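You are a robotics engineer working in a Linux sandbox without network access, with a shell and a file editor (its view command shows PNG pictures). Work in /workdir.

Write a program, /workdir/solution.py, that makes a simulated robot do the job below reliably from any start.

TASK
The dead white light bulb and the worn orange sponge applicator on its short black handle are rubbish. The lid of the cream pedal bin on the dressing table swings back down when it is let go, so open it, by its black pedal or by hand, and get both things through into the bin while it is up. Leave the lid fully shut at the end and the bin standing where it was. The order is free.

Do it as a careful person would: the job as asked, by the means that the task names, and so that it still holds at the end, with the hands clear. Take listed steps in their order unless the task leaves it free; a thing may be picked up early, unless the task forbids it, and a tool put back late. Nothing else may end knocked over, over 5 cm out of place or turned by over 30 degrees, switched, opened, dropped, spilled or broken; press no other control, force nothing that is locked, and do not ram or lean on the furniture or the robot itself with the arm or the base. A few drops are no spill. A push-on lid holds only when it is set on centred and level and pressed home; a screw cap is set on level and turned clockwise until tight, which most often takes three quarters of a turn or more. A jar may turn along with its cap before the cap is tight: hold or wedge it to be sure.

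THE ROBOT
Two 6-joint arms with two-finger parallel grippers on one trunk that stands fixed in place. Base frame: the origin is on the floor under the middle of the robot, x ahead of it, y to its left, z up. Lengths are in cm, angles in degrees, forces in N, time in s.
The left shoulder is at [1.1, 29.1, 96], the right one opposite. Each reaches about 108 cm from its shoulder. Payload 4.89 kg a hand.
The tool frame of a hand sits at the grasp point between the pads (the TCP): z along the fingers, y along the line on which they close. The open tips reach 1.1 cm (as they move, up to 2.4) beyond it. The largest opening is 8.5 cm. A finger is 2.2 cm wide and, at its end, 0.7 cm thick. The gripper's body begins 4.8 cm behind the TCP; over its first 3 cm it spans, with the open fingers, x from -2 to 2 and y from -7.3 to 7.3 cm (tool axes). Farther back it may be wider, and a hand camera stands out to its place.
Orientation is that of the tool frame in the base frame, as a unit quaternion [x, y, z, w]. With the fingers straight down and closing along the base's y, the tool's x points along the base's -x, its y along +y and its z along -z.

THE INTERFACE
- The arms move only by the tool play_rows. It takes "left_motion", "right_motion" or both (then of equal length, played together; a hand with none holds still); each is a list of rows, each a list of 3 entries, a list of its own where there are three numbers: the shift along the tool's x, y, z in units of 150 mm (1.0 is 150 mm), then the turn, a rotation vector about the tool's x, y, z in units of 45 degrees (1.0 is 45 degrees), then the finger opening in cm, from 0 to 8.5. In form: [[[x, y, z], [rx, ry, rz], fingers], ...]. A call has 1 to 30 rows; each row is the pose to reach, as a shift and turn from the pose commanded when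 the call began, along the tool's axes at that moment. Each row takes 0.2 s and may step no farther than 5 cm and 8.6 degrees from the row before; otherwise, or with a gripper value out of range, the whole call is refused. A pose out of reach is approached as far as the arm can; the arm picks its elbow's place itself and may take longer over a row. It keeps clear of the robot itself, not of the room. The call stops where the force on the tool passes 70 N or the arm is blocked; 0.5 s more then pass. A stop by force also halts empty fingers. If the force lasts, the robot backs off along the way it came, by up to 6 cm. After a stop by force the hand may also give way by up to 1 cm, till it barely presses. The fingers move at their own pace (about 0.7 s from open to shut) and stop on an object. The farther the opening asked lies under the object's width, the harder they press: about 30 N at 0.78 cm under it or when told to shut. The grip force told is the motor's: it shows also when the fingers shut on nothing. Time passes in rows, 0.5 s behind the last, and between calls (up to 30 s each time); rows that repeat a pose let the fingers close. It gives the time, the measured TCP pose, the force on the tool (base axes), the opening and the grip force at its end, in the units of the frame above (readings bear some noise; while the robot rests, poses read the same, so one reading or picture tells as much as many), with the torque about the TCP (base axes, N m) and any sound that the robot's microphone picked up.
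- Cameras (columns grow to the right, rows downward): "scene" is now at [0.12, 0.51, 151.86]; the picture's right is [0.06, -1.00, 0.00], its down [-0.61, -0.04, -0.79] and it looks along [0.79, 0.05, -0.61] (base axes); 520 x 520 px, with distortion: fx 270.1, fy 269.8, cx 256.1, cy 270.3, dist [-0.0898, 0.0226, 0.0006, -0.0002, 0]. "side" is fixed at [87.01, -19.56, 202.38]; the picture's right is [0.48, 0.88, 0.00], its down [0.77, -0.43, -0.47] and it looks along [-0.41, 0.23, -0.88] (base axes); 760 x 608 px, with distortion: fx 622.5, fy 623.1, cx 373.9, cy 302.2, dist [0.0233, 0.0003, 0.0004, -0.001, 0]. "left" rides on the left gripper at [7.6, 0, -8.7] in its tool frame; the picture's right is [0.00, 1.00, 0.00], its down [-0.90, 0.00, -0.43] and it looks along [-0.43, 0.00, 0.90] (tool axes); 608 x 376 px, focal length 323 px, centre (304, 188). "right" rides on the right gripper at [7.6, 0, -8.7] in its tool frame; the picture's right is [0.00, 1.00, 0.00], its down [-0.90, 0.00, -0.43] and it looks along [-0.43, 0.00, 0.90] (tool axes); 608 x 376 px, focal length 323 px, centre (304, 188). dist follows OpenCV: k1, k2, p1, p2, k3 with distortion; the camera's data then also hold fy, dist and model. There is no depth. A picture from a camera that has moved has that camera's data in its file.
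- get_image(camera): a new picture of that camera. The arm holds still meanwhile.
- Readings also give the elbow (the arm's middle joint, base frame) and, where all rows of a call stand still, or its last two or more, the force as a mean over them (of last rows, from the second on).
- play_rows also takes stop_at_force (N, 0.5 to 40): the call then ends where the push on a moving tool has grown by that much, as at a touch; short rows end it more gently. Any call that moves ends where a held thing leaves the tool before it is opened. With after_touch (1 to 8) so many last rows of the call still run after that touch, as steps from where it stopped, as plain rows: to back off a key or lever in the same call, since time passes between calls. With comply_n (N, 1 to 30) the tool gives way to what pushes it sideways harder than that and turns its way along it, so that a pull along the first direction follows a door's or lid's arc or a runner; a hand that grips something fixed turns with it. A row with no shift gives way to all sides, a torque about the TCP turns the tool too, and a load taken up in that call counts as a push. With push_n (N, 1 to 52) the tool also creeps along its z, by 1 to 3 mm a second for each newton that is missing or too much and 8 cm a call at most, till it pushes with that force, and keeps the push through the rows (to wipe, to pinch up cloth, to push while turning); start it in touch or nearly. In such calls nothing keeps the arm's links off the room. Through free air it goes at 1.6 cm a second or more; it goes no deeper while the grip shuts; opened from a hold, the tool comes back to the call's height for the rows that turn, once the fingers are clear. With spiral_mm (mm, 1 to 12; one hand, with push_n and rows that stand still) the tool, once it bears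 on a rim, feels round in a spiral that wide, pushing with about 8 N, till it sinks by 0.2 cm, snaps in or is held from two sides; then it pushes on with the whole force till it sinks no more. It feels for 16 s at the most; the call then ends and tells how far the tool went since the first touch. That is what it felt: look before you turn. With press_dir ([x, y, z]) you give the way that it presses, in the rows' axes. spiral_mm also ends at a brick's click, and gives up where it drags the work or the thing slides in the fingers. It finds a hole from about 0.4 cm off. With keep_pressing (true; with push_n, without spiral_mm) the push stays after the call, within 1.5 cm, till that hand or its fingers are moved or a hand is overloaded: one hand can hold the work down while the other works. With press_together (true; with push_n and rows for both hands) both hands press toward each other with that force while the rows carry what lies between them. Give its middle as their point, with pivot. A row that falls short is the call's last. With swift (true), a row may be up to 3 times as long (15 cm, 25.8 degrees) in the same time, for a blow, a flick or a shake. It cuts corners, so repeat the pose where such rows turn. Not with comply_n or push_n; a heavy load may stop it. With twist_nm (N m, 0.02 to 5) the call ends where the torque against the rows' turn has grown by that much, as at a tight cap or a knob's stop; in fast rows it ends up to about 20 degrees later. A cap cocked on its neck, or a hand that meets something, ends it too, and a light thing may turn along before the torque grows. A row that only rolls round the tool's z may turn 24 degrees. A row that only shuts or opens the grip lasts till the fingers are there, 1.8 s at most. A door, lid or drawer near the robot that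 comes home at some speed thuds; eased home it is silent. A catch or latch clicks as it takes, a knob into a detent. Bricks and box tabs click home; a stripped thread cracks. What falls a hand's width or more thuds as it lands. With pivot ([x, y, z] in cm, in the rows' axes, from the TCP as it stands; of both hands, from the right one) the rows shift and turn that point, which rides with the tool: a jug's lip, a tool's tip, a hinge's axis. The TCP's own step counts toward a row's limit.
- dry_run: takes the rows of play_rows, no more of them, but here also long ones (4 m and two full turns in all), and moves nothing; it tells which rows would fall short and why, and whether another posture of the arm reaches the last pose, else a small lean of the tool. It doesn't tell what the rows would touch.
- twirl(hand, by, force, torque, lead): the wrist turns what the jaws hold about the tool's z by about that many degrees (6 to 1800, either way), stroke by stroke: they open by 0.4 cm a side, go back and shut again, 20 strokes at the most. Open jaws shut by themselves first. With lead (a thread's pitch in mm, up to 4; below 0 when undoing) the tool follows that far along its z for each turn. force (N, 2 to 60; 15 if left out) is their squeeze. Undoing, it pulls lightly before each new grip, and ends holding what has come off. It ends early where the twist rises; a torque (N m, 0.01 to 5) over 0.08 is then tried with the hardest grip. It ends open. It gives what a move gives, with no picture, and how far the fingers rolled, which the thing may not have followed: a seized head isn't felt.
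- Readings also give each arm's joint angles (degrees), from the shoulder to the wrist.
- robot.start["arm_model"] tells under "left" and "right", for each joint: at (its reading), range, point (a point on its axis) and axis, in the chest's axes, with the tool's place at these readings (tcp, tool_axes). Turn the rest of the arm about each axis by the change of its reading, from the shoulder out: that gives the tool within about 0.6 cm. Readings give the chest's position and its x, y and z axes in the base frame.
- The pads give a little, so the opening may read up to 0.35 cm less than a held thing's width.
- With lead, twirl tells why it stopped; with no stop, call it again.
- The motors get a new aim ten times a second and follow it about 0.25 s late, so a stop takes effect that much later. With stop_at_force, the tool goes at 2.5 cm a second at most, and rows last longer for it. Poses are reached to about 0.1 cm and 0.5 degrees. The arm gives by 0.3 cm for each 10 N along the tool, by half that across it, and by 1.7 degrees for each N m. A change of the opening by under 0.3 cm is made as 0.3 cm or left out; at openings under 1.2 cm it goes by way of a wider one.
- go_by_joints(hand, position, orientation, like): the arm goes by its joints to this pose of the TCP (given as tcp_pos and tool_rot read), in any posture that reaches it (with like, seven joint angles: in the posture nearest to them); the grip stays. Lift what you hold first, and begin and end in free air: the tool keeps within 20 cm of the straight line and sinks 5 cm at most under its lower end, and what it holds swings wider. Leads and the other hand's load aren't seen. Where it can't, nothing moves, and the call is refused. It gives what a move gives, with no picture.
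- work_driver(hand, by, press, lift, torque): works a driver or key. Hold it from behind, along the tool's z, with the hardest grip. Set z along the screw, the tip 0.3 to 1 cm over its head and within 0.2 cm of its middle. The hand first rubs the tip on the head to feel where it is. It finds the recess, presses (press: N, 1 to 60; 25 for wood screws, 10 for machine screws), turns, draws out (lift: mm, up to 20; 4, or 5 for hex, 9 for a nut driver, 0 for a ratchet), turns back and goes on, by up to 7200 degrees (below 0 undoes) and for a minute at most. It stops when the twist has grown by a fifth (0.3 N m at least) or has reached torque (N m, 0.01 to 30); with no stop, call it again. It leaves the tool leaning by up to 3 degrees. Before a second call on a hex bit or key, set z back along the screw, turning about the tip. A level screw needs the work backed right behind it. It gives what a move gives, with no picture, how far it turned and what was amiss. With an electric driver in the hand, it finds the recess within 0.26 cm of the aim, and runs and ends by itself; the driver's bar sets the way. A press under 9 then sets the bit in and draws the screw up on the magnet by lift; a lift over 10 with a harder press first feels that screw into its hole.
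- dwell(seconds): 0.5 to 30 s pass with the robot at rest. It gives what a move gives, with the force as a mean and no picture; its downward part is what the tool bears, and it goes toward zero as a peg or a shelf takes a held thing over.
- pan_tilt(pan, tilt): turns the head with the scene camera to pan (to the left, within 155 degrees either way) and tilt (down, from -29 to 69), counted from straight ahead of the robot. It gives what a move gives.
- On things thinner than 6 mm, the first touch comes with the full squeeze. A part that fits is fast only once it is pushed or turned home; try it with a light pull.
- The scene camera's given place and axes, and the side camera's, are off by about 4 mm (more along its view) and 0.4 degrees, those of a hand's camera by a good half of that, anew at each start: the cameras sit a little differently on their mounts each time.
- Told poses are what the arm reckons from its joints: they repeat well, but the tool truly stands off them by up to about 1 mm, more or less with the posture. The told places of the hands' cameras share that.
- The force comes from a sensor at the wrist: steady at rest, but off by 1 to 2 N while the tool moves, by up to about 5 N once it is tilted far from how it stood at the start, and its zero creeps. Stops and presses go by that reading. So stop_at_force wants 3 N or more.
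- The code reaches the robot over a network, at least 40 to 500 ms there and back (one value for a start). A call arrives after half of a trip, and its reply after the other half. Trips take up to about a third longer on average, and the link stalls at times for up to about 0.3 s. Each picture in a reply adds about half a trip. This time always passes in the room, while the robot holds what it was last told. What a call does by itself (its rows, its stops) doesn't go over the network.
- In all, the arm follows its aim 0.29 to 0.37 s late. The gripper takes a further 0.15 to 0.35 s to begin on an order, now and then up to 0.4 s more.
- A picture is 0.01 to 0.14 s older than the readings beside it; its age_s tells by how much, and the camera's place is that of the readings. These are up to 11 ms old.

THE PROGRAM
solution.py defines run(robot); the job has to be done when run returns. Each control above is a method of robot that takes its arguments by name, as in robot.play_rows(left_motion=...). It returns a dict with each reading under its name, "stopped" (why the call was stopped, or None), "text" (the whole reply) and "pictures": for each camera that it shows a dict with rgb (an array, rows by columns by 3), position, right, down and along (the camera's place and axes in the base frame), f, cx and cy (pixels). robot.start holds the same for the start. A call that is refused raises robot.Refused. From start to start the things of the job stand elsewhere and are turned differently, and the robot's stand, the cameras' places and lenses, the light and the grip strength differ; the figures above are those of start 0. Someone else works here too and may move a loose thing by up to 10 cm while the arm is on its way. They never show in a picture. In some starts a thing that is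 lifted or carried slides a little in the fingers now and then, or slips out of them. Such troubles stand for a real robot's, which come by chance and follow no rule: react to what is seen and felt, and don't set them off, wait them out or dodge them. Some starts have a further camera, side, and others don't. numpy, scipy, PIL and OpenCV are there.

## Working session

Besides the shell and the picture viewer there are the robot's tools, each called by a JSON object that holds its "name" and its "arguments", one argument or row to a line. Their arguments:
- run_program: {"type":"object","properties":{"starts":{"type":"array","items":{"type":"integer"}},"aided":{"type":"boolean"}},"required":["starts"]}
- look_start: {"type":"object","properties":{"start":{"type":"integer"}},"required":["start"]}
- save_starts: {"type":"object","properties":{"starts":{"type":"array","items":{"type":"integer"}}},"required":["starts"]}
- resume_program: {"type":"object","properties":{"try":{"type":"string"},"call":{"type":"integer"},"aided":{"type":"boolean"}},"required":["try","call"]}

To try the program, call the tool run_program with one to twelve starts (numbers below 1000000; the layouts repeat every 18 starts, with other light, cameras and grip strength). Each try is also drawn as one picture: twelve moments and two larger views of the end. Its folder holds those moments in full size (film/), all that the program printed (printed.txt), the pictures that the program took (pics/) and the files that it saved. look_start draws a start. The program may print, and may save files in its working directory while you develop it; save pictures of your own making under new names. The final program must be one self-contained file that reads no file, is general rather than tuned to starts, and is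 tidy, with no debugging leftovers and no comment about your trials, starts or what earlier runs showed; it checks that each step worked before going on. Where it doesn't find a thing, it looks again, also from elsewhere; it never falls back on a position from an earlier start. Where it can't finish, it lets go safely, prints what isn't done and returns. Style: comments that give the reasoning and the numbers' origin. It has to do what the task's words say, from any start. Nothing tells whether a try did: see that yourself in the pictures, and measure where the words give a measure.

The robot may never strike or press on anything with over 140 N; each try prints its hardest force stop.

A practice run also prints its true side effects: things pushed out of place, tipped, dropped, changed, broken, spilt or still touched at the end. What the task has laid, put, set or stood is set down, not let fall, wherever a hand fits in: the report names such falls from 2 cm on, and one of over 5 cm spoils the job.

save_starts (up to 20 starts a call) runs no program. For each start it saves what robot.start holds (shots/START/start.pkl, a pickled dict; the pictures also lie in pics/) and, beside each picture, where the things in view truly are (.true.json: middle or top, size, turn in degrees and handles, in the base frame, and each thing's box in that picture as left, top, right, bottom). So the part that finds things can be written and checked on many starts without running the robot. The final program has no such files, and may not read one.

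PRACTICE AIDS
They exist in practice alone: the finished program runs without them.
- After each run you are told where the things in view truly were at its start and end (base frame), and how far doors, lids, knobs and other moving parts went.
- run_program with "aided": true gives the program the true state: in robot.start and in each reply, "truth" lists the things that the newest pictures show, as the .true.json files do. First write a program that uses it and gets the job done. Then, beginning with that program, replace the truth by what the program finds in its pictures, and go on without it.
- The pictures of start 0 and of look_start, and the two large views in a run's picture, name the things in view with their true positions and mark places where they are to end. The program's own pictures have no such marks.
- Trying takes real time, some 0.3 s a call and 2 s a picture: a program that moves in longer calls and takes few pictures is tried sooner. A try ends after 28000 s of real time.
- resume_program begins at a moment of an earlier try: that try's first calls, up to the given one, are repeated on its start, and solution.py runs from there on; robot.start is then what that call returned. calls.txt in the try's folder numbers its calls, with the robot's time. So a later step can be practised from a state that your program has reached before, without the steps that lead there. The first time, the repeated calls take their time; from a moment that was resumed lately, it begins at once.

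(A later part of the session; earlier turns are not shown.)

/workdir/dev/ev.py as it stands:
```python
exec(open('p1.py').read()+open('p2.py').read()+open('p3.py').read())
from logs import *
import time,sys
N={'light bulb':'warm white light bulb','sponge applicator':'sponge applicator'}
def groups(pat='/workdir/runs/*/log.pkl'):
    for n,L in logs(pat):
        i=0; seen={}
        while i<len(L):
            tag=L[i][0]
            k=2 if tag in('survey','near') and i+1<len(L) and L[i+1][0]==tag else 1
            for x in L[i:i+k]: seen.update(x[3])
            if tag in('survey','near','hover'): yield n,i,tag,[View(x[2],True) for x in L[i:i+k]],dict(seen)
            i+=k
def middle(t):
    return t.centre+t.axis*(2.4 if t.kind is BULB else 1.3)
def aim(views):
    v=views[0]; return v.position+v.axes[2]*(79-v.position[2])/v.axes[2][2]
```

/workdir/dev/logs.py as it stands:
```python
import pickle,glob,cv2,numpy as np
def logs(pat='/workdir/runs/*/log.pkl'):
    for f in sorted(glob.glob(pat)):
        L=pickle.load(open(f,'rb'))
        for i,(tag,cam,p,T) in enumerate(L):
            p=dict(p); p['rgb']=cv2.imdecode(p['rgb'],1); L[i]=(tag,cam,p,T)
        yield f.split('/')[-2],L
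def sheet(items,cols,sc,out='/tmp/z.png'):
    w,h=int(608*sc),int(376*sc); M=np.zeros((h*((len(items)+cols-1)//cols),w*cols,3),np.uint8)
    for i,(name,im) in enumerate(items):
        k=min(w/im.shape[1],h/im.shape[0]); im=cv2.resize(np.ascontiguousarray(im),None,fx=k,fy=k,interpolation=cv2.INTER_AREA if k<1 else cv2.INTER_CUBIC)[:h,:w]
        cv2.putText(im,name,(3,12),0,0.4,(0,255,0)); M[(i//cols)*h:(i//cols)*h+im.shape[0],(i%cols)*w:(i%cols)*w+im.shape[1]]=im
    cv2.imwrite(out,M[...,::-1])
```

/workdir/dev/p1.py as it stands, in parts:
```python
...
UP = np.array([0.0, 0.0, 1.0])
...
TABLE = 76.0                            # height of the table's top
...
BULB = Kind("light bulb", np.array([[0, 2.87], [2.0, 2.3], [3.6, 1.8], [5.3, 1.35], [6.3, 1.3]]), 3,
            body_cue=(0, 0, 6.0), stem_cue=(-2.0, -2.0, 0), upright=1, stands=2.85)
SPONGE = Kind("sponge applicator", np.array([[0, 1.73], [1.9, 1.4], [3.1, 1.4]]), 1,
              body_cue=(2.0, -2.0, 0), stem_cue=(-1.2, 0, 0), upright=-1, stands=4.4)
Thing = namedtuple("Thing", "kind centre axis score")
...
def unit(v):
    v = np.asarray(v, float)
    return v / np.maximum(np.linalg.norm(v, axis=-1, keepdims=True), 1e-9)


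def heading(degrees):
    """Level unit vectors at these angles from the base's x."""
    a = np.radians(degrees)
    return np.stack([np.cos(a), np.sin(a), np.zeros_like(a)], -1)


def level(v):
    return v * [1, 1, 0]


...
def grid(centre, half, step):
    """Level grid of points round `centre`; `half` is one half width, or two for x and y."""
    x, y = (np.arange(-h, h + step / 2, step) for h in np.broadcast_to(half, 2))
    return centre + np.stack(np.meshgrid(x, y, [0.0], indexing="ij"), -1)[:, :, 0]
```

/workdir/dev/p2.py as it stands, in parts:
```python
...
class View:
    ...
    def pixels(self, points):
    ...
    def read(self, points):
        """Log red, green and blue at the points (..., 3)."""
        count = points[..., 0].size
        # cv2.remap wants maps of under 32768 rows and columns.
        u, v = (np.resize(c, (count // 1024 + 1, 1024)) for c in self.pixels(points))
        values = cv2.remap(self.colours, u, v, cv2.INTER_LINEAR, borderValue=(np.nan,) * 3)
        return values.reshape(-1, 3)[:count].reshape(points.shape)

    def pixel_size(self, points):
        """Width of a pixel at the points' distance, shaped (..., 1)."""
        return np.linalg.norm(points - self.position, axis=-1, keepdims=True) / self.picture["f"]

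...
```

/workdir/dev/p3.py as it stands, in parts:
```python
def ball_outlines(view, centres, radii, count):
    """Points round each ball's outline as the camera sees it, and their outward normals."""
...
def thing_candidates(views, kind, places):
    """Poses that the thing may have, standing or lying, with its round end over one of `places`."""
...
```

View /tmp/z.png

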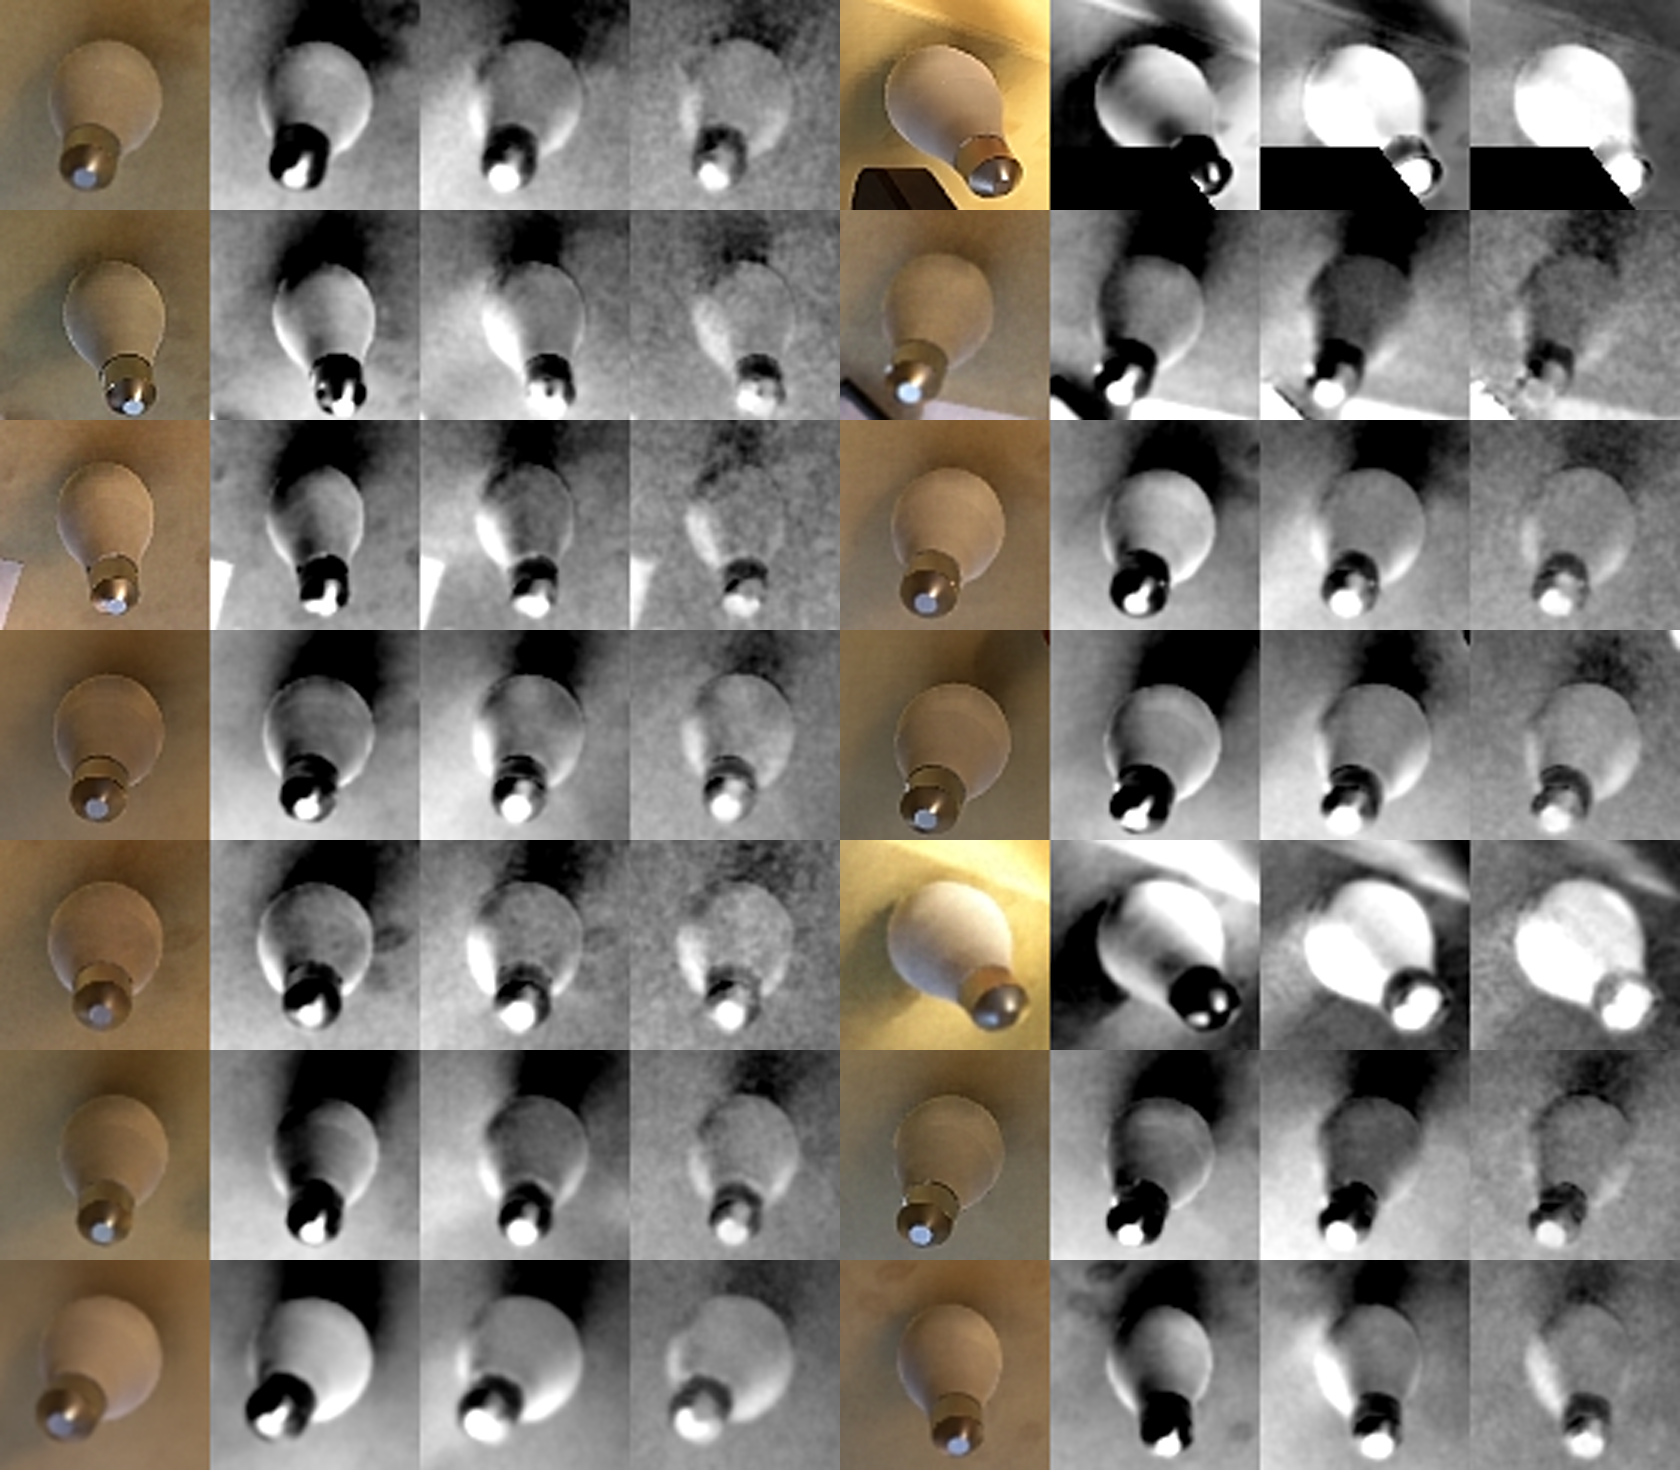

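```bash
cd /workdir/dev; cat > a.py <<'E'
exec(open('ev.py').read())
rows=[]
for n,i,tag,views,T in groups('/workdir/runs/007*/log.pkl'):
  for k in (BULB,SPONGE):
    tr=T[N[k.name]]
    if tag=='hover' and tr['tilt']>80 and np.linalg.norm(aim(views)[:2]-tr['centre'][:2])<6:
        c=thing_candidates(views,k,grid(np.array(tr['centre']),5,0.5))[0]; v=views[0]
        ray=unit(middle(c)-v.position); side=unit(np.cross(ray,c.axis))
        s,t=np.meshgrid(np.arange(-4,9,0.025),np.arange(-4,4,0.025))
        P=c.centre+s[...,None]*c.axis+t[...,None]*side
        u,w=v.pixels(P); im=cv2.remap(v.picture['rgb'],u,w,cv2.INTER_CUBIC); im=np.clip(im*1.4,0,255).astype(np.uint8)
        for a,r in k.balls: cv2.circle(im,(int((a+4)*40),160),int(r*40),(0,255,0),1)
        for a in range(-4,9): cv2.line(im,((a+4)*40,0),((a+4)*40,10),(255,255,255)); 
        cv2.putText(im,f'{n} {np.degrees(np.arccos(ray@c.axis)):.0f}',(3,25),0,0.5,(255,255,255))
        rows.append(im)
rows+=[rows[0]*0]*(-len(rows)%3)
M=np.vstack([np.hstack(rows[i:i+3]) for i in range(0,len(rows),3)]); cv2.imwrite('/tmp/z.png',M[...,::-1])
E
python3 a.py
```

```text
(no output)
```

View /tmp/z.png

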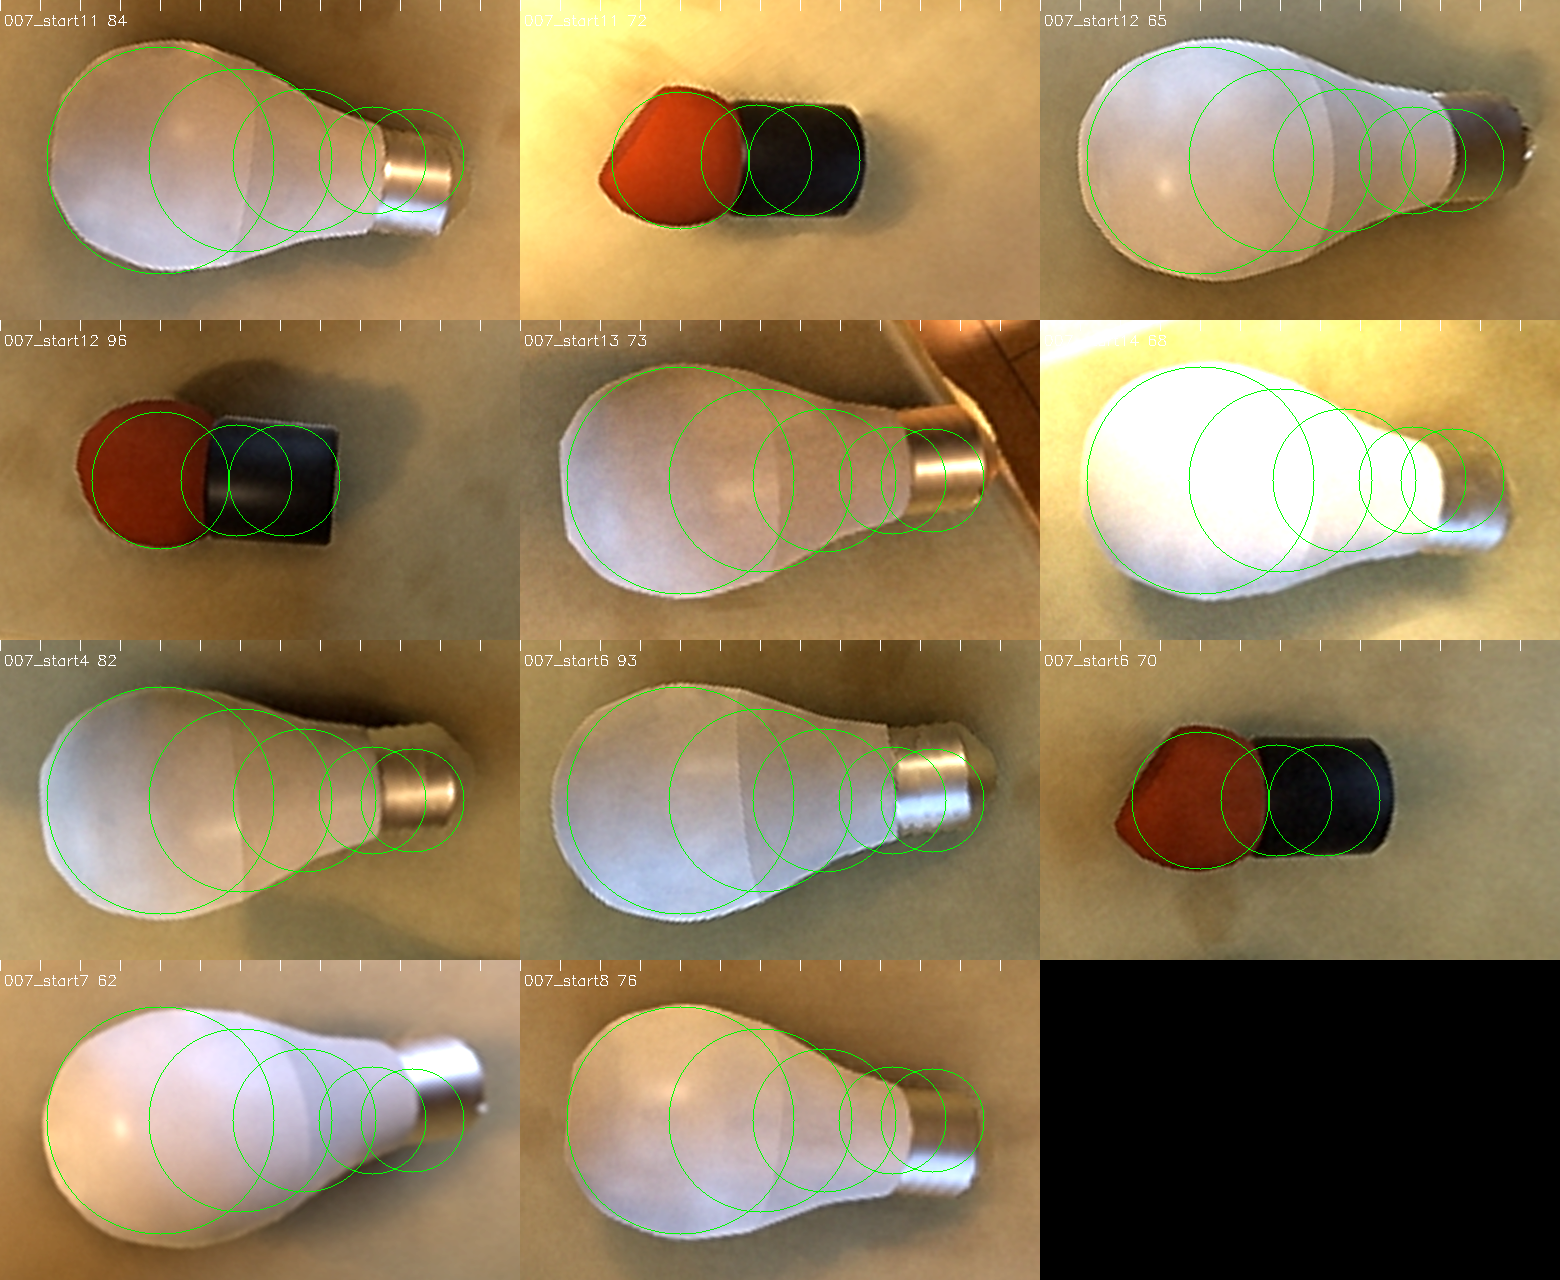

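```bash
cd /workdir/dev; cat > q3.py <<'E'
EPS=0.05; KK=4; GAP=(0.1,1.2); PRIOR=0.3
def any_edge(view, points, normals):
    gap = GAP[0] + GAP[1] * view.pixel_size(points)
    tangents = np.cross(unit(points - view.position), normals)
    across, along = (((view.read(points + gap * d) - view.read(points - gap * d)) ** 2).sum(-1) for d in (normals, tangents))
    return (across - KK * along) / (across + KK * along + EPS ** 2)

def colour_edge(cue):
    def f(view, points, normals):
        gap = normals * (0.15 + 1.2 * view.pixel_size(points))
        return np.tanh((view.read(points - gap) - view.read(points + gap)) @ cue)
    return f
BULB = BULB._replace(balls=np.array([[0,2.9],[1.0,2.62],[2.0,2.28],[2.9,1.92],[3.8,1.62],[4.7,1.45],[5.6,1.33],[6.4,1.32]]),body=6,body_cue=any_edge,stem_cue=any_edge,stands=2.85)
SPONGE = SPONGE._replace(balls=np.array([[0,1.78],[1.9,1.45],[3.1,1.45]]),body_cue=colour_edge((2.,-2,0)),stem_cue=colour_edge((-1.2,0,0)))

def round_end_score(view, kind, centres):
    points, normals = ball_outlines(view, centres, kind.balls[0, 1], 16)
    return np.nan_to_num(kind.body_cue(view, points, normals)).mean(-1)

def shape_evidence(view, kind, centres, axes):
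    along, radii = kind.balls.T
    is_stem = np.arange(len(radii)) >= kind.body
    balls = centres[:, None] + along[:, None] * axes[:, None]
    points, normals = ball_outlines(view, balls, radii, 24)
    rays, to_balls = unit(points - view.position), balls - view.position
    depth = np.linalg.norm(to_balls, axis=-1)
    miss = depth[:, None, None] ** 2 - np.einsum("nkpi,nji->nkpj", rays, to_balls) ** 2
    covers = (is_stem[:, None] == is_stem) | (depth[:, None, :] < depth[:, :, None])
    covers &= ~np.eye(len(radii), dtype=bool)
    covered = ((miss < radii ** 2) & covers[:, :, None]).any(-1)
    votes = np.concatenate([cue(view, points[:, m], normals[:, m]) for cue, m in ((kind.body_cue, ~is_stem), (kind.stem_cue, is_stem))], 1)
    lengths = (~covered & ~np.isnan(votes)) * radii[:, None] * 2 * np.pi / 24
    parts = np.stack([~is_stem, is_stem], 1)
    return lengths.sum(-1) @ parts, (lengths * np.nan_to_num(votes)).sum(-1) @ parts

def fit_thing(views, kind, centre, axes):
    axis = None
    for half, step in ((0, 1), (0.6, 0.15), (0, 1)):
        places = grid(centre, half, step).reshape(-1, 3)
        turns = axes if half == 0 else axis[None]
        places, turns = np.repeat(places, len(turns), 0), np.tile(turns, (len(places), 1))
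        length, votes = np.sum([shape_evidence(v, kind, places, turns) for v in views], 0)
        evidence = (votes - PRIOR * length).sum(-1)
        best = evidence.argmax()
        centre, axis = places[best], turns[best]
    return Thing(kind, centre, axis, (evidence[best] / len(views), *(votes[best] / (length[best] + 1e-6)), *length[best] / len(views)))
E
sed -i "1s/.*/exec(open('p1.py').read()+open('p2.py').read()+open('p3.py').read()+open('q3.py').read())/" ev.py
cat > a.py <<'E'
exec(open('ev.py').read())
for a in sys.argv[2:]: exec(a)
for n,i,tag,views,T in groups():
    if tag!=sys.argv[1]: continue
    o=f'{n:12s}{i:3d} '; t0=time.time()
    for k in (BULB,):
        C=thing_candidates(views,k,grid(np.array([62,-30,0.]),(30,42),0.5) if tag=='survey' else grid(aim(views),25,0.4)); tr=T[N[k.name]]; q=np.array(tr['centre'][:2])
        good=[c for c in C if np.linalg.norm(middle(c)[:2]-q)<4]; bad=[c for c in C if np.linalg.norm(middle(c)[:2]-q)>=4]
        g=good[0] if good else None
        o+= (f"{(middle(g)[:2]-q).round(1)} {g.axis[2]:.0f}/{tr['tilt']} {np.round(g.score[:3],2)}" if g else 'MISS '+str(tr['centre']))+(f" bad {bad[0].centre[:2].round()} {np.round(bad[0].score[:3],1)} | " if bad else '')
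    print(o,round(time.time()-t0,1))
E
python3 a.py survey
```

```text
006_start1    2 [ 0.  -0.2] 1/0 [5.3  0.52 0.49] bad [ 87. -56.] [0.8 0.3 0.4] |  0.5
006_start10   2 [-0.1  0.1] 1/0 [4.47 0.52 0.46] bad [ 92. -46.] [ 0.3  0.4 -0.2] |  0.5
006_start10   7 MISS [53.6, -14.2, 81.3] bad [ 92. -46.] [-0.1  0.4 -0.2] |  0.5
006_start10  13 MISS [67.1, 16.1, 80.8] bad [ 92. -46.] [0.4 0.4 0.1] |  0.5
006_start2    2 MISS [62.7, -21.3, 81.2] bad [ 92. -21.] [-0.2  0.3  0.1] |  0.5
006_start2    8 MISS [56.9, 14.3, 83.7] bad [ 92. -21.] [0.4 0.4 0. ] |  0.5
006_start3    2 [ 0.  -0.5] 1/0 [3.05 0.49 0.31] bad [ 70. -46.] [-1.5  0.2  0.1] |  0.5
006_start3    8 MISS [64.0, 13.8, 80.8] bad [ 83. -51.] [1.8 0.4 0.6] |  0.5
006_start5    2 [-0.2  0. ] 1/0 [3.83 0.41 0.52] bad [ 85. -24.] [-1.7  0.3  0.1] |  0.5
006_start5    8 MISS [68.1, 20.5, 80.8] bad [ 86. -46.] [-0.4  0.4 -0.4] |  0.5
006_start9    2 [ 0.3 -0.2] 1/0 [3.51 0.44 0.44] bad [ 80. -72.] [1.5 0.5 0.2] |  0.5
006_start9    8 MISS [55.5, 9.8, 80.8] bad [ 88. -56.] [1.4 0.4 0.3] |  0.5
007_start11   0 [0.2 0. ] 1/0 [3.82 0.49 0.4 ] bad [ 74. -44.] [-0.7  0.3  0. ] |  0.5
007_start11   8 MISS [56.2, -33.6, 78.4] bad [ 74. -44.] [-0.5  0.3 -0.2] |  0.5
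007_start12   0 [0.6 0.3] 1/0 [3.26 0.57 0.2 ] bad [ 76. -44.] [-1.5  0.2  0. ] |  0.5
007_start12  10 [0.8 0.3] -0/104 [7.11 0.67 0.11] bad [ 78. -46.] [-0.2  0.3  0. ] |  0.5
007_start13   0 [ 0.1 -0.1] 1/0 [3.47 0.44 0.44] bad [ 74. -44.] [-1.4  0.2  0.1] |  0.5
007_start13   8 [ 0.4 -0.5] -0/104 [ 1.27  0.57 -0.29] bad [ 74. -44.] [-0.8  0.3 -0. ] |  0.5
007_start14   0 [-0.2  0.2] 1/0 [4.88 0.48 0.52] bad [ 87. -51.] [0.4 0.3 0.5] |  0.5
007_start14   8 [-0.2  0.1] -0/104 [ 6.67  0.7  -0.04] bad [ 87. -51.] [0.9 0.3 0.6] |  0.5
007_start4    0 [0.1 0.2] 1/0 [2.98 0.41 0.43] bad [ 85. -24.] [-1.6  0.3  0.1] |  0.5
007_start4    8 [0.7 0.3] -0/104 [-1.5   0.52 -0.28] bad [ 87. -46.] [-0.5  0.3 -0.3] |  0.5
007_start6    0 [0.3 0. ] 1/0 [2.3  0.45 0.28] bad [ 92. -56.] [ 0.8  0.5 -0.2] |  0.5
007_start6   11 [ 0.2 -0.3] -0/104 [ 1.99  0.6  -0.26] bad [ 62. -29.] [-6.9  0.1 -0.1] |  0.5
007_start7    0 [-0.2 -0.2] 1/0 [7.41 0.64 0.51] bad [ 92. -27.] [-1.7  0.3  0. ] |  0.5
007_start7    8 [-0.2 -0.3] -0/104 [7.1  0.68 0.11] bad [ 92. -27.] [-2.6  0.3 -0.2] |  0.5
007_start8    0 [-0.2  0.2] 1/0 [3.29 0.5  0.31] bad [ 91. -50.] [0.9 0.4 0.1] |  0.5
007_start8    8 [ 0.1 -0.1] -0/104 [3.02 0.51 0.01] bad [ 79. -44.] [ 0.8  0.4 -0. ] |  0.5
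```

```bash
cd /workdir/dev; cat > a.py <<'E'
exec(open('ev.py').read())
G=[g for g in groups() if g[2]=='survey' and g[4][N['light bulb']]['centre'][1]<0]
places=grid(np.array([62,-30,TABLE+2.87]),(30,42),0.5)
def run(label,f):
    R=[];D=[]
    for n,i,tag,views,T in G:
        tr=T[N['light bulb']]; d=np.linalg.norm((places-tr['centre'])[...,:2],axis=-1)
        s=sum(maximum_filter(f(v),2) for v in views)/2
        g=s[d<(1 if tr['tilt']<10 else 3.3)].max(); pk=(s==maximum_filter(s,7))&(d>5)
        R.append(len(np.unique(s[pk&(s>g)]))); D.append(g)
    print(label,R,np.round(np.sort(D)[[0,1,5,10]],2))
def base(v): return round_end_score(v,BULB,places)
for EPS,KK,GAP in [(0.05,4,(0.1,1.2)),(0.03,4,(0.1,1.2)),(0.03,2,(0.1,1.2)),(0.03,8,(0.1,1.2)),(0.02,4,(0.1,1.2)),(0.03,4,(0.1,0.7)),(0.03,4,(0.15,1.8))]:
    run(str((EPS,KK,GAP)),base)
EPS,KK,GAP=0.03,4,(0.1,1.2)
def busy(v,r,e):
    p,n=ball_outlines(v,places,r,16); gap=0.1+1.2*v.pixel_size(p); t=np.cross(unit(p-v.position),n)
    a=sum(((v.read(p+gap*d)-v.read(p-gap*d))**2).sum(-1) for d in (n,t))
    return np.nan_to_num(a/(a+e*e)).mean(-1)
for e in (0.2,0.4): 
  run(f'in {e}',lambda v:base(v)-busy(v,1.8,e))
  run(f'in+out {e}',lambda v:base(v)-busy(v,1.8,e)/2-busy(v,4,e)/2)
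def blue(v):
    p,n=ball_outlines(v,places,2.9,16); return np.nan_to_num(colour_edge((0,0,10.))(v,p,n)).mean(-1)
run('blue',lambda v:base(v)+blue(v)/2)
E
python3 a.py
```

```text
(0.05, 4, (0.1, 1.2)) [0, 0, 10, 9, 0, 2, 0, 2, 3, 0, 0, 0, 0, 0, 0, 1, 1, 1, 0, 1, 0, 0, 0] [0.1  0.13 0.21 0.28]
(0.03, 4, (0.1, 1.2)) [0, 0, 10, 10, 0, 3, 0, 1, 2, 0, 0, 0, 0, 0, 0, 1, 1, 1, 0, 1, 0, 0, 0] [0.1  0.13 0.22 0.29]
(0.03, 2, (0.1, 1.2)) [0, 0, 4, 6, 0, 2, 0, 2, 2, 1, 0, 0, 0, 0, 0, 1, 2, 1, 0, 2, 0, 0, 0] [0.26 0.33 0.39 0.43]
(0.03, 8, (0.1, 1.2)) [1, 0, 29, 32, 0, 7, 0, 12, 5, 0, 0, 0, 0, 0, 0, 0, 0, 3, 0, 1, 0, 0, 0] [-0.06 -0.05  0.03  0.12]
(0.02, 4, (0.1, 1.2)) [0, 0, 11, 9, 0, 3, 0, 1, 2, 0, 0, 0, 0, 0, 0, 1, 1, 1, 0, 1, 0, 0, 0] [0.1  0.14 0.23 0.29]
(0.03, 4, (0.1, 0.7)) [0, 0, 10, 2, 0, 1, 0, 2, 1, 0, 0, 0, 0, 0, 0, 1, 1, 0, 0, 1, 0, 0, 0] [0.11 0.17 0.23 0.28]
(0.03, 4, (0.15, 1.8)) [0, 4, 17, 19, 3, 8, 0, 9, 4, 3, 0, 1, 0, 1, 0, 2, 2, 6, 0, 1, 0, 1, 0] [0.09 0.11 0.18 0.26]
in 0.2 [75, 113, 209, 184, 7, 136, 3, 154, 151, 16, 0, 64, 2, 164, 8, 75, 68, 115, 11, 8, 0, 55, 12] [-0.38 -0.27 -0.19 -0.1 ]
in+out 0.2 [41, 120, 171, 189, 7, 109, 1, 141, 138, 23, 0, 34, 0, 57, 10, 47, 17, 87, 1, 1, 0, 17, 27] [-0.3  -0.28 -0.18 -0.08]
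in 0.4 [0, 3, 153, 71, 1, 15, 0, 38, 5, 0, 0, 3, 0, 3, 0, 2, 1, 7, 0, 2, 0, 0, 0] [-0.13 -0.06  0.04  0.09]
in+out 0.4 [0, 6, 107, 71, 0, 10, 0, 40, 6, 0, 0, 0, 0, 0, 0, 1, 1, 6, 0, 0, 0, 0, 0] [-0.09 -0.08  0.02  0.12]
blue [0, 0, 2, 5, 2, 3, 0, 5, 0, 0, 0, 0, 0, 0, 0, 1, 0, 2, 0, 1, 0, 0, 0] [0.34 0.34 0.42 0.54]
```

```bash
cd /workdir/dev; cat >> q3.py <<'E'
BL=0.0; FLOOR=-1; NC=15
def any_edge(view, points, normals):
    gap = GAP[0] + GAP[1] * view.pixel_size(points)
    tangents = np.cross(unit(points - view.position), normals)
    da, db = (view.read(points - gap * d) - view.read(points + gap * d) for d in (normals, tangents))
    across, along = (da**2).sum(-1), (db**2).sum(-1)
    v=np.maximum((across - KK * along) / (across + KK * along + EPS ** 2),FLOOR)
    return v*(1-BL)+BL*np.tanh(da[...,2]*10)
def cap_edge(view, points, normals):
    gap = GAP[0] + GAP[1] * view.pixel_size(points)
    tangents = np.cross(unit(points - view.position), normals)
    da, db = (view.read(points - gap * d) - view.read(points + gap * d) for d in (normals, tangents))
    across, along = (da**2).sum(-1), (db**2).sum(-1)
    return np.maximum((across - KK * along) / (across + KK * along + EPS ** 2),FLOOR)
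BULB=BULB._replace(body_cue=any_edge,stem_cue=cap_edge)
def fit_thing(views, kind, centre, axes):
    axis = None
    for half, step in ((0, 1), (0.6, 0.2), (0, 1),(0.2,0.1)):
        places = grid(centre, half, step).reshape(-1, 3)
        turns = axes if half == 0 else axis[None]
        places, turns = np.repeat(places, len(turns), 0), np.tile(turns, (len(places), 1))
        length, votes = np.sum([shape_evidence(v, kind, places, turns) for v in views], 0)
        evidence = (votes - PRIOR * length).sum(-1)
        best = evidence.argmax()
        centre, axis = places[best], turns[best]
    return Thing(kind, centre, axis, (evidence[best] / len(views), *(votes[best] / (length[best] + 1e-6)), *length[best] / len(views)))
def thing_candidates(views, kind, places):
    first, last = kind.balls[0], kind.balls[-1]
    slope = (last[1] - first[1]) / last[0]
    lying = heading(np.arange(0, 360, 5)) * np.sqrt(1 - slope ** 2) + slope * UP
    found = []
    for height, axes in ((kind.stands, kind.upright * UP[None]), (first[1], lying)):
        centres = level(places) + (TABLE + height) * UP
        scores = sum(maximum_filter(round_end_score(v, kind, centres), 2) for v in views)
        peaks = (scores == maximum_filter(scores, 7)) & (scores > 0)
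        P=centres[peaks]; 
        for i in np.argsort(-scores[peaks])[:NC]:
            found.append(fit_thing(views, kind, P[i], axes))
    return sorted(found, key=lambda thing: -thing.score[0])
E
cat > a.py <<'E'
exec(open('ev.py').read())
G=list(groups())
def run(tag):
    gs=[];bs=[]
    for n,i,tg,views,T in G:
        if tg!=tag: continue
        k=BULB
        C=thing_candidates(views,k,grid(np.array([62,-30,0.]),(30,42),0.5) if tag=='survey' else grid(aim(views),(25,20),0.4)); tr=T[N[k.name]]; q=np.array(tr['centre'][:2])
        good=[c for c in C if np.linalg.norm(middle(c)[:2]-q)<1.2]; bad=[c for c in C if np.linalg.norm(middle(c)[:2]-q)>=5]
        if q[1]<0 and (tag=='survey' or np.linalg.norm(aim(views)[:2]-q)<4): gs.append(good[0].score[0] if good else -9)
        if bad: bs.append(bad[0].score[0])
    print('  ',tag,'good',np.sort(gs)[:8].round(1),np.median(gs).round(1),'bad',np.sort(bs)[::-1][:6].round(1),flush=True)
for a in sys.argv[1:]:
    exec(a); print(a); run('survey'); run('near')
E
(python3 a.py "EPS=.03;KK=2;BL=0;PRIOR=.4" "EPS=.03;KK=4;BL=0;FLOOR=0;PRIOR=.4" "EPS=.03;KK=4;BL=0.33;FLOOR=0;PRIOR=.4" > /tmp/o1 &  python3 a.py "EPS=.03;KK=2;BL=0.33;PRIOR=.4" "EPS=.03;KK=4;BL=0.33;PRIOR=.3" "EPS=.03;KK=4;BL=0.33;PRIOR=.3;GAP=(0.1,0.7)" > /tmp/o2; wait); cat /tmp/o1 /tmp/o2
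```

```text
EPS=.03;KK=2;BL=0;PRIOR=.4
   survey good [-4.9  1.5  2.1  3.2  4.5  4.6  4.6  4.7] 5.0 bad [3.3 2.6 2.5 2.  1.8 1.7]
   near good [-0.2  3.   3.2  4.1  5.   5.4  5.7  5.9] 6.6 bad [2.2 2.1 2.  1.8 1.8 1.8]
EPS=.03;KK=4;BL=0;FLOOR=0;PRIOR=.4
   survey good [2.2 2.6 3.1 3.2 3.5 3.6 3.6 3.6] 3.9 bad [2.2 2.2 1.9 1.5 1.3 1.3]
   near good [2.4 3.2 3.3 3.6 3.9 4.1 4.4 4.4] 5.0 bad [1.7 1.7 1.6 1.6 1.5 1.4]
EPS=.03;KK=4;BL=0.33;FLOOR=0;PRIOR=.4
   survey good [2.1 2.3 2.7 2.7 3.2 3.7 3.8 3.9] 4.5 bad [3.8 3.6 3.2 3.2 3.1 3. ]
   near good [2.1 2.6 3.5 3.5 3.7 4.1 4.5 4.5] 5.3 bad [1.6 1.6 1.6 1.5 1.5 1.5]
EPS=.03;KK=2;BL=0.33;PRIOR=.4
   survey good [2.1 3.2 3.4 4.1 4.1 4.3 4.4 4.4] 5.3 bad [3.4 3.3 3.  2.8 2.5 2.4]
   near good [0.9 3.4 3.9 4.1 4.9 5.2 5.4 5.6] 6.3 bad [2.  1.9 1.6 1.6 1.2 1.2]
EPS=.03;KK=4;BL=0.33;PRIOR=.3
   survey good [1.9 2.4 2.7 3.1 3.5 3.7 3.8 3.9] 4.7 bad [2.8 2.6 2.3 2.1 2.  1.4]
   near good [0.5 2.7 3.2 3.6 4.3 4.9 5.  5.1] 6.2 bad [2.3 1.6 1.6 1.5 1.5 1.2]
EPS=.03;KK=4;BL=0.33;PRIOR=.3;GAP=(0.1,0.7)
   survey good [1.6 2.5 3.2 3.2 3.7 4.  4.  4.3] 5.7 bad [1.7 1.5 1.5 1.4 1.3 1.2]
   near good [0.4 2.9 3.3 3.4 4.1 4.6 4.7 5.4] 6.4 bad [1.9 1.7 1.3 1.3 1.1 1.1]
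```

```bash
cd /workdir/dev; cat > a.py <<'E'
exec(open('ev.py').read())
G=list(groups())
def run(tag):
    gs=[];bs=[]
    for n,i,tg,views,T in G:
        if tg!=tag: continue
        k=BULB
        C=thing_candidates(views,k,grid(np.array([62,-30,0.]),(30,42),0.5) if tag=='survey' else grid(aim(views),(25,20),0.4)); tr=T[N[k.name]]; q=np.array(tr['centre'][:2])
        good=[c for c in C if np.linalg.norm(middle(c)[:2]-q)<1.2]; bad=[c for c in C if np.linalg.norm(middle(c)[:2]-q)>=5]
        if q[1]<0 and (tag=='survey' or np.linalg.norm(aim(views)[:2]-q)<4): gs.append((good[0].score if good else (-9,0,0,0,0),n,i,tr['tilt']))
        if bad: bs.append((bad[0].score,n,i,bad[0].centre[:2].round()))
    print(tag)
    for g in sorted(gs)[:6]: print('   good',np.round(g[0],2),*g[1:])
    for g in sorted(bs,key=lambda b:b[0])[::-1][:5]: print('   bad',np.round(g[0],2),*g[1:])
for a in sys.argv[1:]:
    exec(a); print(a); run('survey'); run('near'); run('hover')
E
(python3 a.py "EPS=.03;KK=4;BL=0;FLOOR=0;PRIOR=.4;GAP=(0.1,0.7)" > /tmp/o1 &  python3 a.py  "EPS=.03;KK=4;BL=0.25;FLOOR=0;PRIOR=.4;GAP=(0.1,0.7)" > /tmp/o2; wait); cat /tmp/o1 /tmp/o2
```

```text
EPS=.03;KK=4;BL=0;FLOOR=0;PRIOR=.4;GAP=(0.1,0.7)
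survey
   good [ 2.71  0.58  0.39 15.44  6.42] 006_start10 7 0
   good [ 3.12  0.55  0.48 16.07  9.02] 007_start6 0 0
   good [ 3.32  0.64  0.25 19.92 10.06] 007_start4 8 104
   good [ 3.59  0.55  0.53 16.11  9.37] 006_start5 2 0
   good [ 3.81  0.59  0.5  15.72  9.19] 006_start3 2 0
   good [ 3.85  0.65  0.4  15.63  9.02] 007_start12 0 0
   bad [ 1.78  0.6   0.22 17.9  10.41] 007_start14 0 [55. 10.]
   bad [ 1.61  0.56  0.2  20.07  7.97] 007_start14 8 [55. 10.]
   bad [ 1.47  0.57  0.15 16.11  5.03] 006_start2 8 [ 92. -21.]
   bad [ 1.31  0.54  0.26 12.82  3.8 ] 006_start10 13 [ 92. -46.]
   bad [ 1.11  0.5   0.16 17.46  2.59] 006_start10 7 [ 79. -40.]
near
   good [ 2.14  0.59  0.24 19.47 10.06] 007_start4 10 104
   good [ 3.49  0.65  0.38 14.71  9.02] 007_start12 2 0
   good [ 3.56  0.65  0.18 21.27  7.97] 007_start13 10 104
   good [ 3.65  0.59  0.3  22.46  5.88] 007_start12 12 104
   good [ 3.71  0.66  0.38 14.71  9.02] 006_start3 4 0
   good [ 3.85  0.59  0.51 14.71  9.02] 007_start4 2 0
   bad [ 1.46  0.52  0.49 10.93  2.07] 006_start9 4 [ 74. -49.]
   bad [ 1.38  0.53  0.29 13.39  2.94] 007_start8 2 [ 82. -45.]
   bad [ 1.3   0.52  0.36 11.91  2.07] 007_start4 5 [ 75. -39.]
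   bad [ 1.28  0.48  0.32 18.22  2.94] 007_start11 10 [ 52. -13.]
   bad [ 1.24  0.5   0.19 16.69  2.42] 007_start4 2 [ 74. -40.]
hover
   good [-9  0  0  0  0] 007_start4 4 67
   good [ 4.17  0.55  0.65 13.95  8.32] 007_start6 4 0
   good [ 4.25  0.7   0.45 12.67  9.02] 006_start3 6 0
   good [ 4.48  0.71  0.44 13.36  9.02] 007_start13 4 0
   good [ 4.66  0.67  0.52 13.36  9.02] 007_start12 4 0
   good [ 4.69  0.66  0.19 22.57  5.88] 007_start13 12 104
   bad [ 3.63  0.69  0.24 12.81  0.7 ] 007_start11 7 [56.  9.]
   bad [3.21 0.75 0.   9.19 0.  ] 006_start3 6 [ 83. -51.]
   bad [ 2.61  0.63  0.   11.15  0.  ] 007_start11 12 [ 75. -44.]
   bad [ 2.55  0.61  0.91 10.23  0.69] 007_start13 4 [ 75. -44.]
   bad [ 2.55  0.55  0.   16.62  0.  ] 007_start12 17 [ 40. -45.]
EPS=.03;KK=4;BL=0.25;FLOOR=0;PRIOR=.4;GAP=(0.1,0.7)
survey
   good [ 2.42  0.51  0.48 16.07  9.02] 007_start6 0 0
   good [ 2.97  0.49  0.57 16.11  9.37] 006_start5 2 0
   good [ 3.06  0.52  0.52 16.53  9.54] 007_start8 0 0
   good [ 3.3   0.55  0.5  15.72  9.19] 006_start3 2 0
   good [ 3.69  0.65  0.39 15.44  6.42] 006_start10 7 0
   good [ 3.8   0.58  0.48 16.87  9.37] 006_start2 2 0
   bad [ 2.76  0.62  0.2  20.07  7.97] 007_start14 8 [55. 10.]
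   bad [ 2.75  0.66  0.22 17.9  10.41] 007_start14 0 [55. 10.]
   bad [ 2.24  0.62  0.15 16.11  5.03] 006_start2 8 [ 92. -21.]
   bad [ 2.24  0.57  0.18 19.73  5.03] 007_start8 0 [58. 10.]
   bad [ 1.8   0.59  0.1  17.44  5.38] 006_start3 2 [ 92. -22.]
near
   good [ 2.67  0.59  0.38 14.71  9.02] 006_start3 4 0
   good [ 2.8   0.62  0.24 19.47 10.06] 007_start4 10 104
   good [ 2.85  0.61  0.38 14.71  9.02] 007_start12 2 0
   good [ 3.57  0.57  0.51 14.71  9.02] 007_start4 2 0
   good [ 3.6   0.61  0.46 14.71  9.02] 007_start6 2 0
   good [ 4.28  0.69  0.18 21.27  7.97] 007_start13 10 104
   bad [ 1.15  0.47  0.36 17.63  2.42] 007_start7 10 [ 72. -50.]
   bad [ 1.13  0.55  0.23 10.41  2.59] 006_start10 9 [ 36. -11.]
   bad [ 1.01  0.48  0.33 14.64  3.11] 007_start8 2 [ 81. -45.]
   bad [ 0.96  0.47  0.   13.77  0.17] 007_start14 10 [34. -7.]
   bad [ 0.89  0.51  0.17 12.96  2.42] 007_start13 10 [ 33. -25.]
hover
   good [-9  0  0  0  0] 007_start4 4 67
   good [ 3.7   0.58  0.56 12.67  9.02] 006_start3 6 0
   good [ 3.93  0.62  0.52 13.36  9.02] 007_start12 4 0
   good [ 4.61  0.63  0.57 13.36  9.02] 007_start7 4 0
   good [ 4.72  0.59  0.65 13.95  8.32] 007_start6 4 0
   good [ 4.86  0.74  0.44 13.36  9.02] 007_start13 4 0
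   bad [ 3.01  0.63  0.71 10.99  1.73] 006_start10 17 [ 82. -40.]
   bad [ 2.96  0.57  0.   17.5   0.  ] 007_start12 17 [ 41. -46.]
   bad [ 2.91  0.56  0.47 17.39  0.69] 007_start13 12 [ 42. -37.]
   bad [ 2.9   0.65  0.6  10.77  1.04] 007_start11 4 [ 77. -45.]
   bad [2.73 0.7  0.05 9.63 0.35] 007_start6 4 [ 82. -50.]
```

```bash
cd /workdir/dev; cat > a.py <<'E'
exec(open('ev.py').read())
EPS=.03;KK=4;BL=0;FLOOR=0;PRIOR=.4;GAP=(0.1,0.7)
def draw(view,t,S=5,R=55):
    kind=t.kind; centres=t.centre[None]; axes=t.axis[None]
    along, radii = kind.balls.T
    is_stem = np.arange(len(radii)) >= kind.body
    balls = centres[:, None] + along[:, None] * axes[:, None]
    points, normals = ball_outlines(view, balls, radii, 24)
    rays, to_balls = unit(points - view.position), balls - view.position
    depth = np.linalg.norm(to_balls, axis=-1)
    miss = depth[:, None, None] ** 2 - np.einsum("nkpi,nji->nkpj", rays, to_balls) ** 2
    covers = (is_stem[:, None] == is_stem) | (depth[:, None, :] < depth[:, :, None])
    covers &= ~np.eye(len(radii), dtype=bool)
    covered = ((miss < radii ** 2) & covers[:, :, None]).any(-1)
    votes=any_edge(view,points,normals)
    u0,v0=view.pixels(middle(t)); u0-=R;v0-=R
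    im=cv2.warpAffine(view.picture['rgb'],np.float32([[S,0,-S*u0],[0,S,-S*v0]]),(2*R*S,2*R*S),flags=cv2.INTER_CUBIC); im=np.clip(im*1.3,0,255).astype(np.uint8)
    for p,w in zip(points[~covered],np.nan_to_num(votes[~covered])):
        u,v=view.pixels(p); cv2.circle(im,(int((u-u0)*S),int((v-v0)*S)),3,(int(255*(1-w)),int(255*w),0),-1)
    return im
ims=[]
for n,i,tg,views,T in groups():
    if (n,i) in [('007_start4',10),('006_start3',4),('007_start12',2),('007_start12',12),('006_start9',4),('007_start11',10)]:
        C=thing_candidates(views,BULB,grid(aim(views),(25,20),0.4)); q=T[N['light bulb']]['centre']
        if n in('006_start9','007_start11'): C=[c for c in C if np.linalg.norm(middle(c)-q)>5]
        ims+=[draw(v,C[0],4,50) for v in views]
M=np.vstack([np.hstack(ims[i:i+4]) for i in range(0,len(ims),4)]); cv2.imwrite('/tmp/z.png',M[...,::-1])
E
python3 a.py
```

```text
(no output)
```

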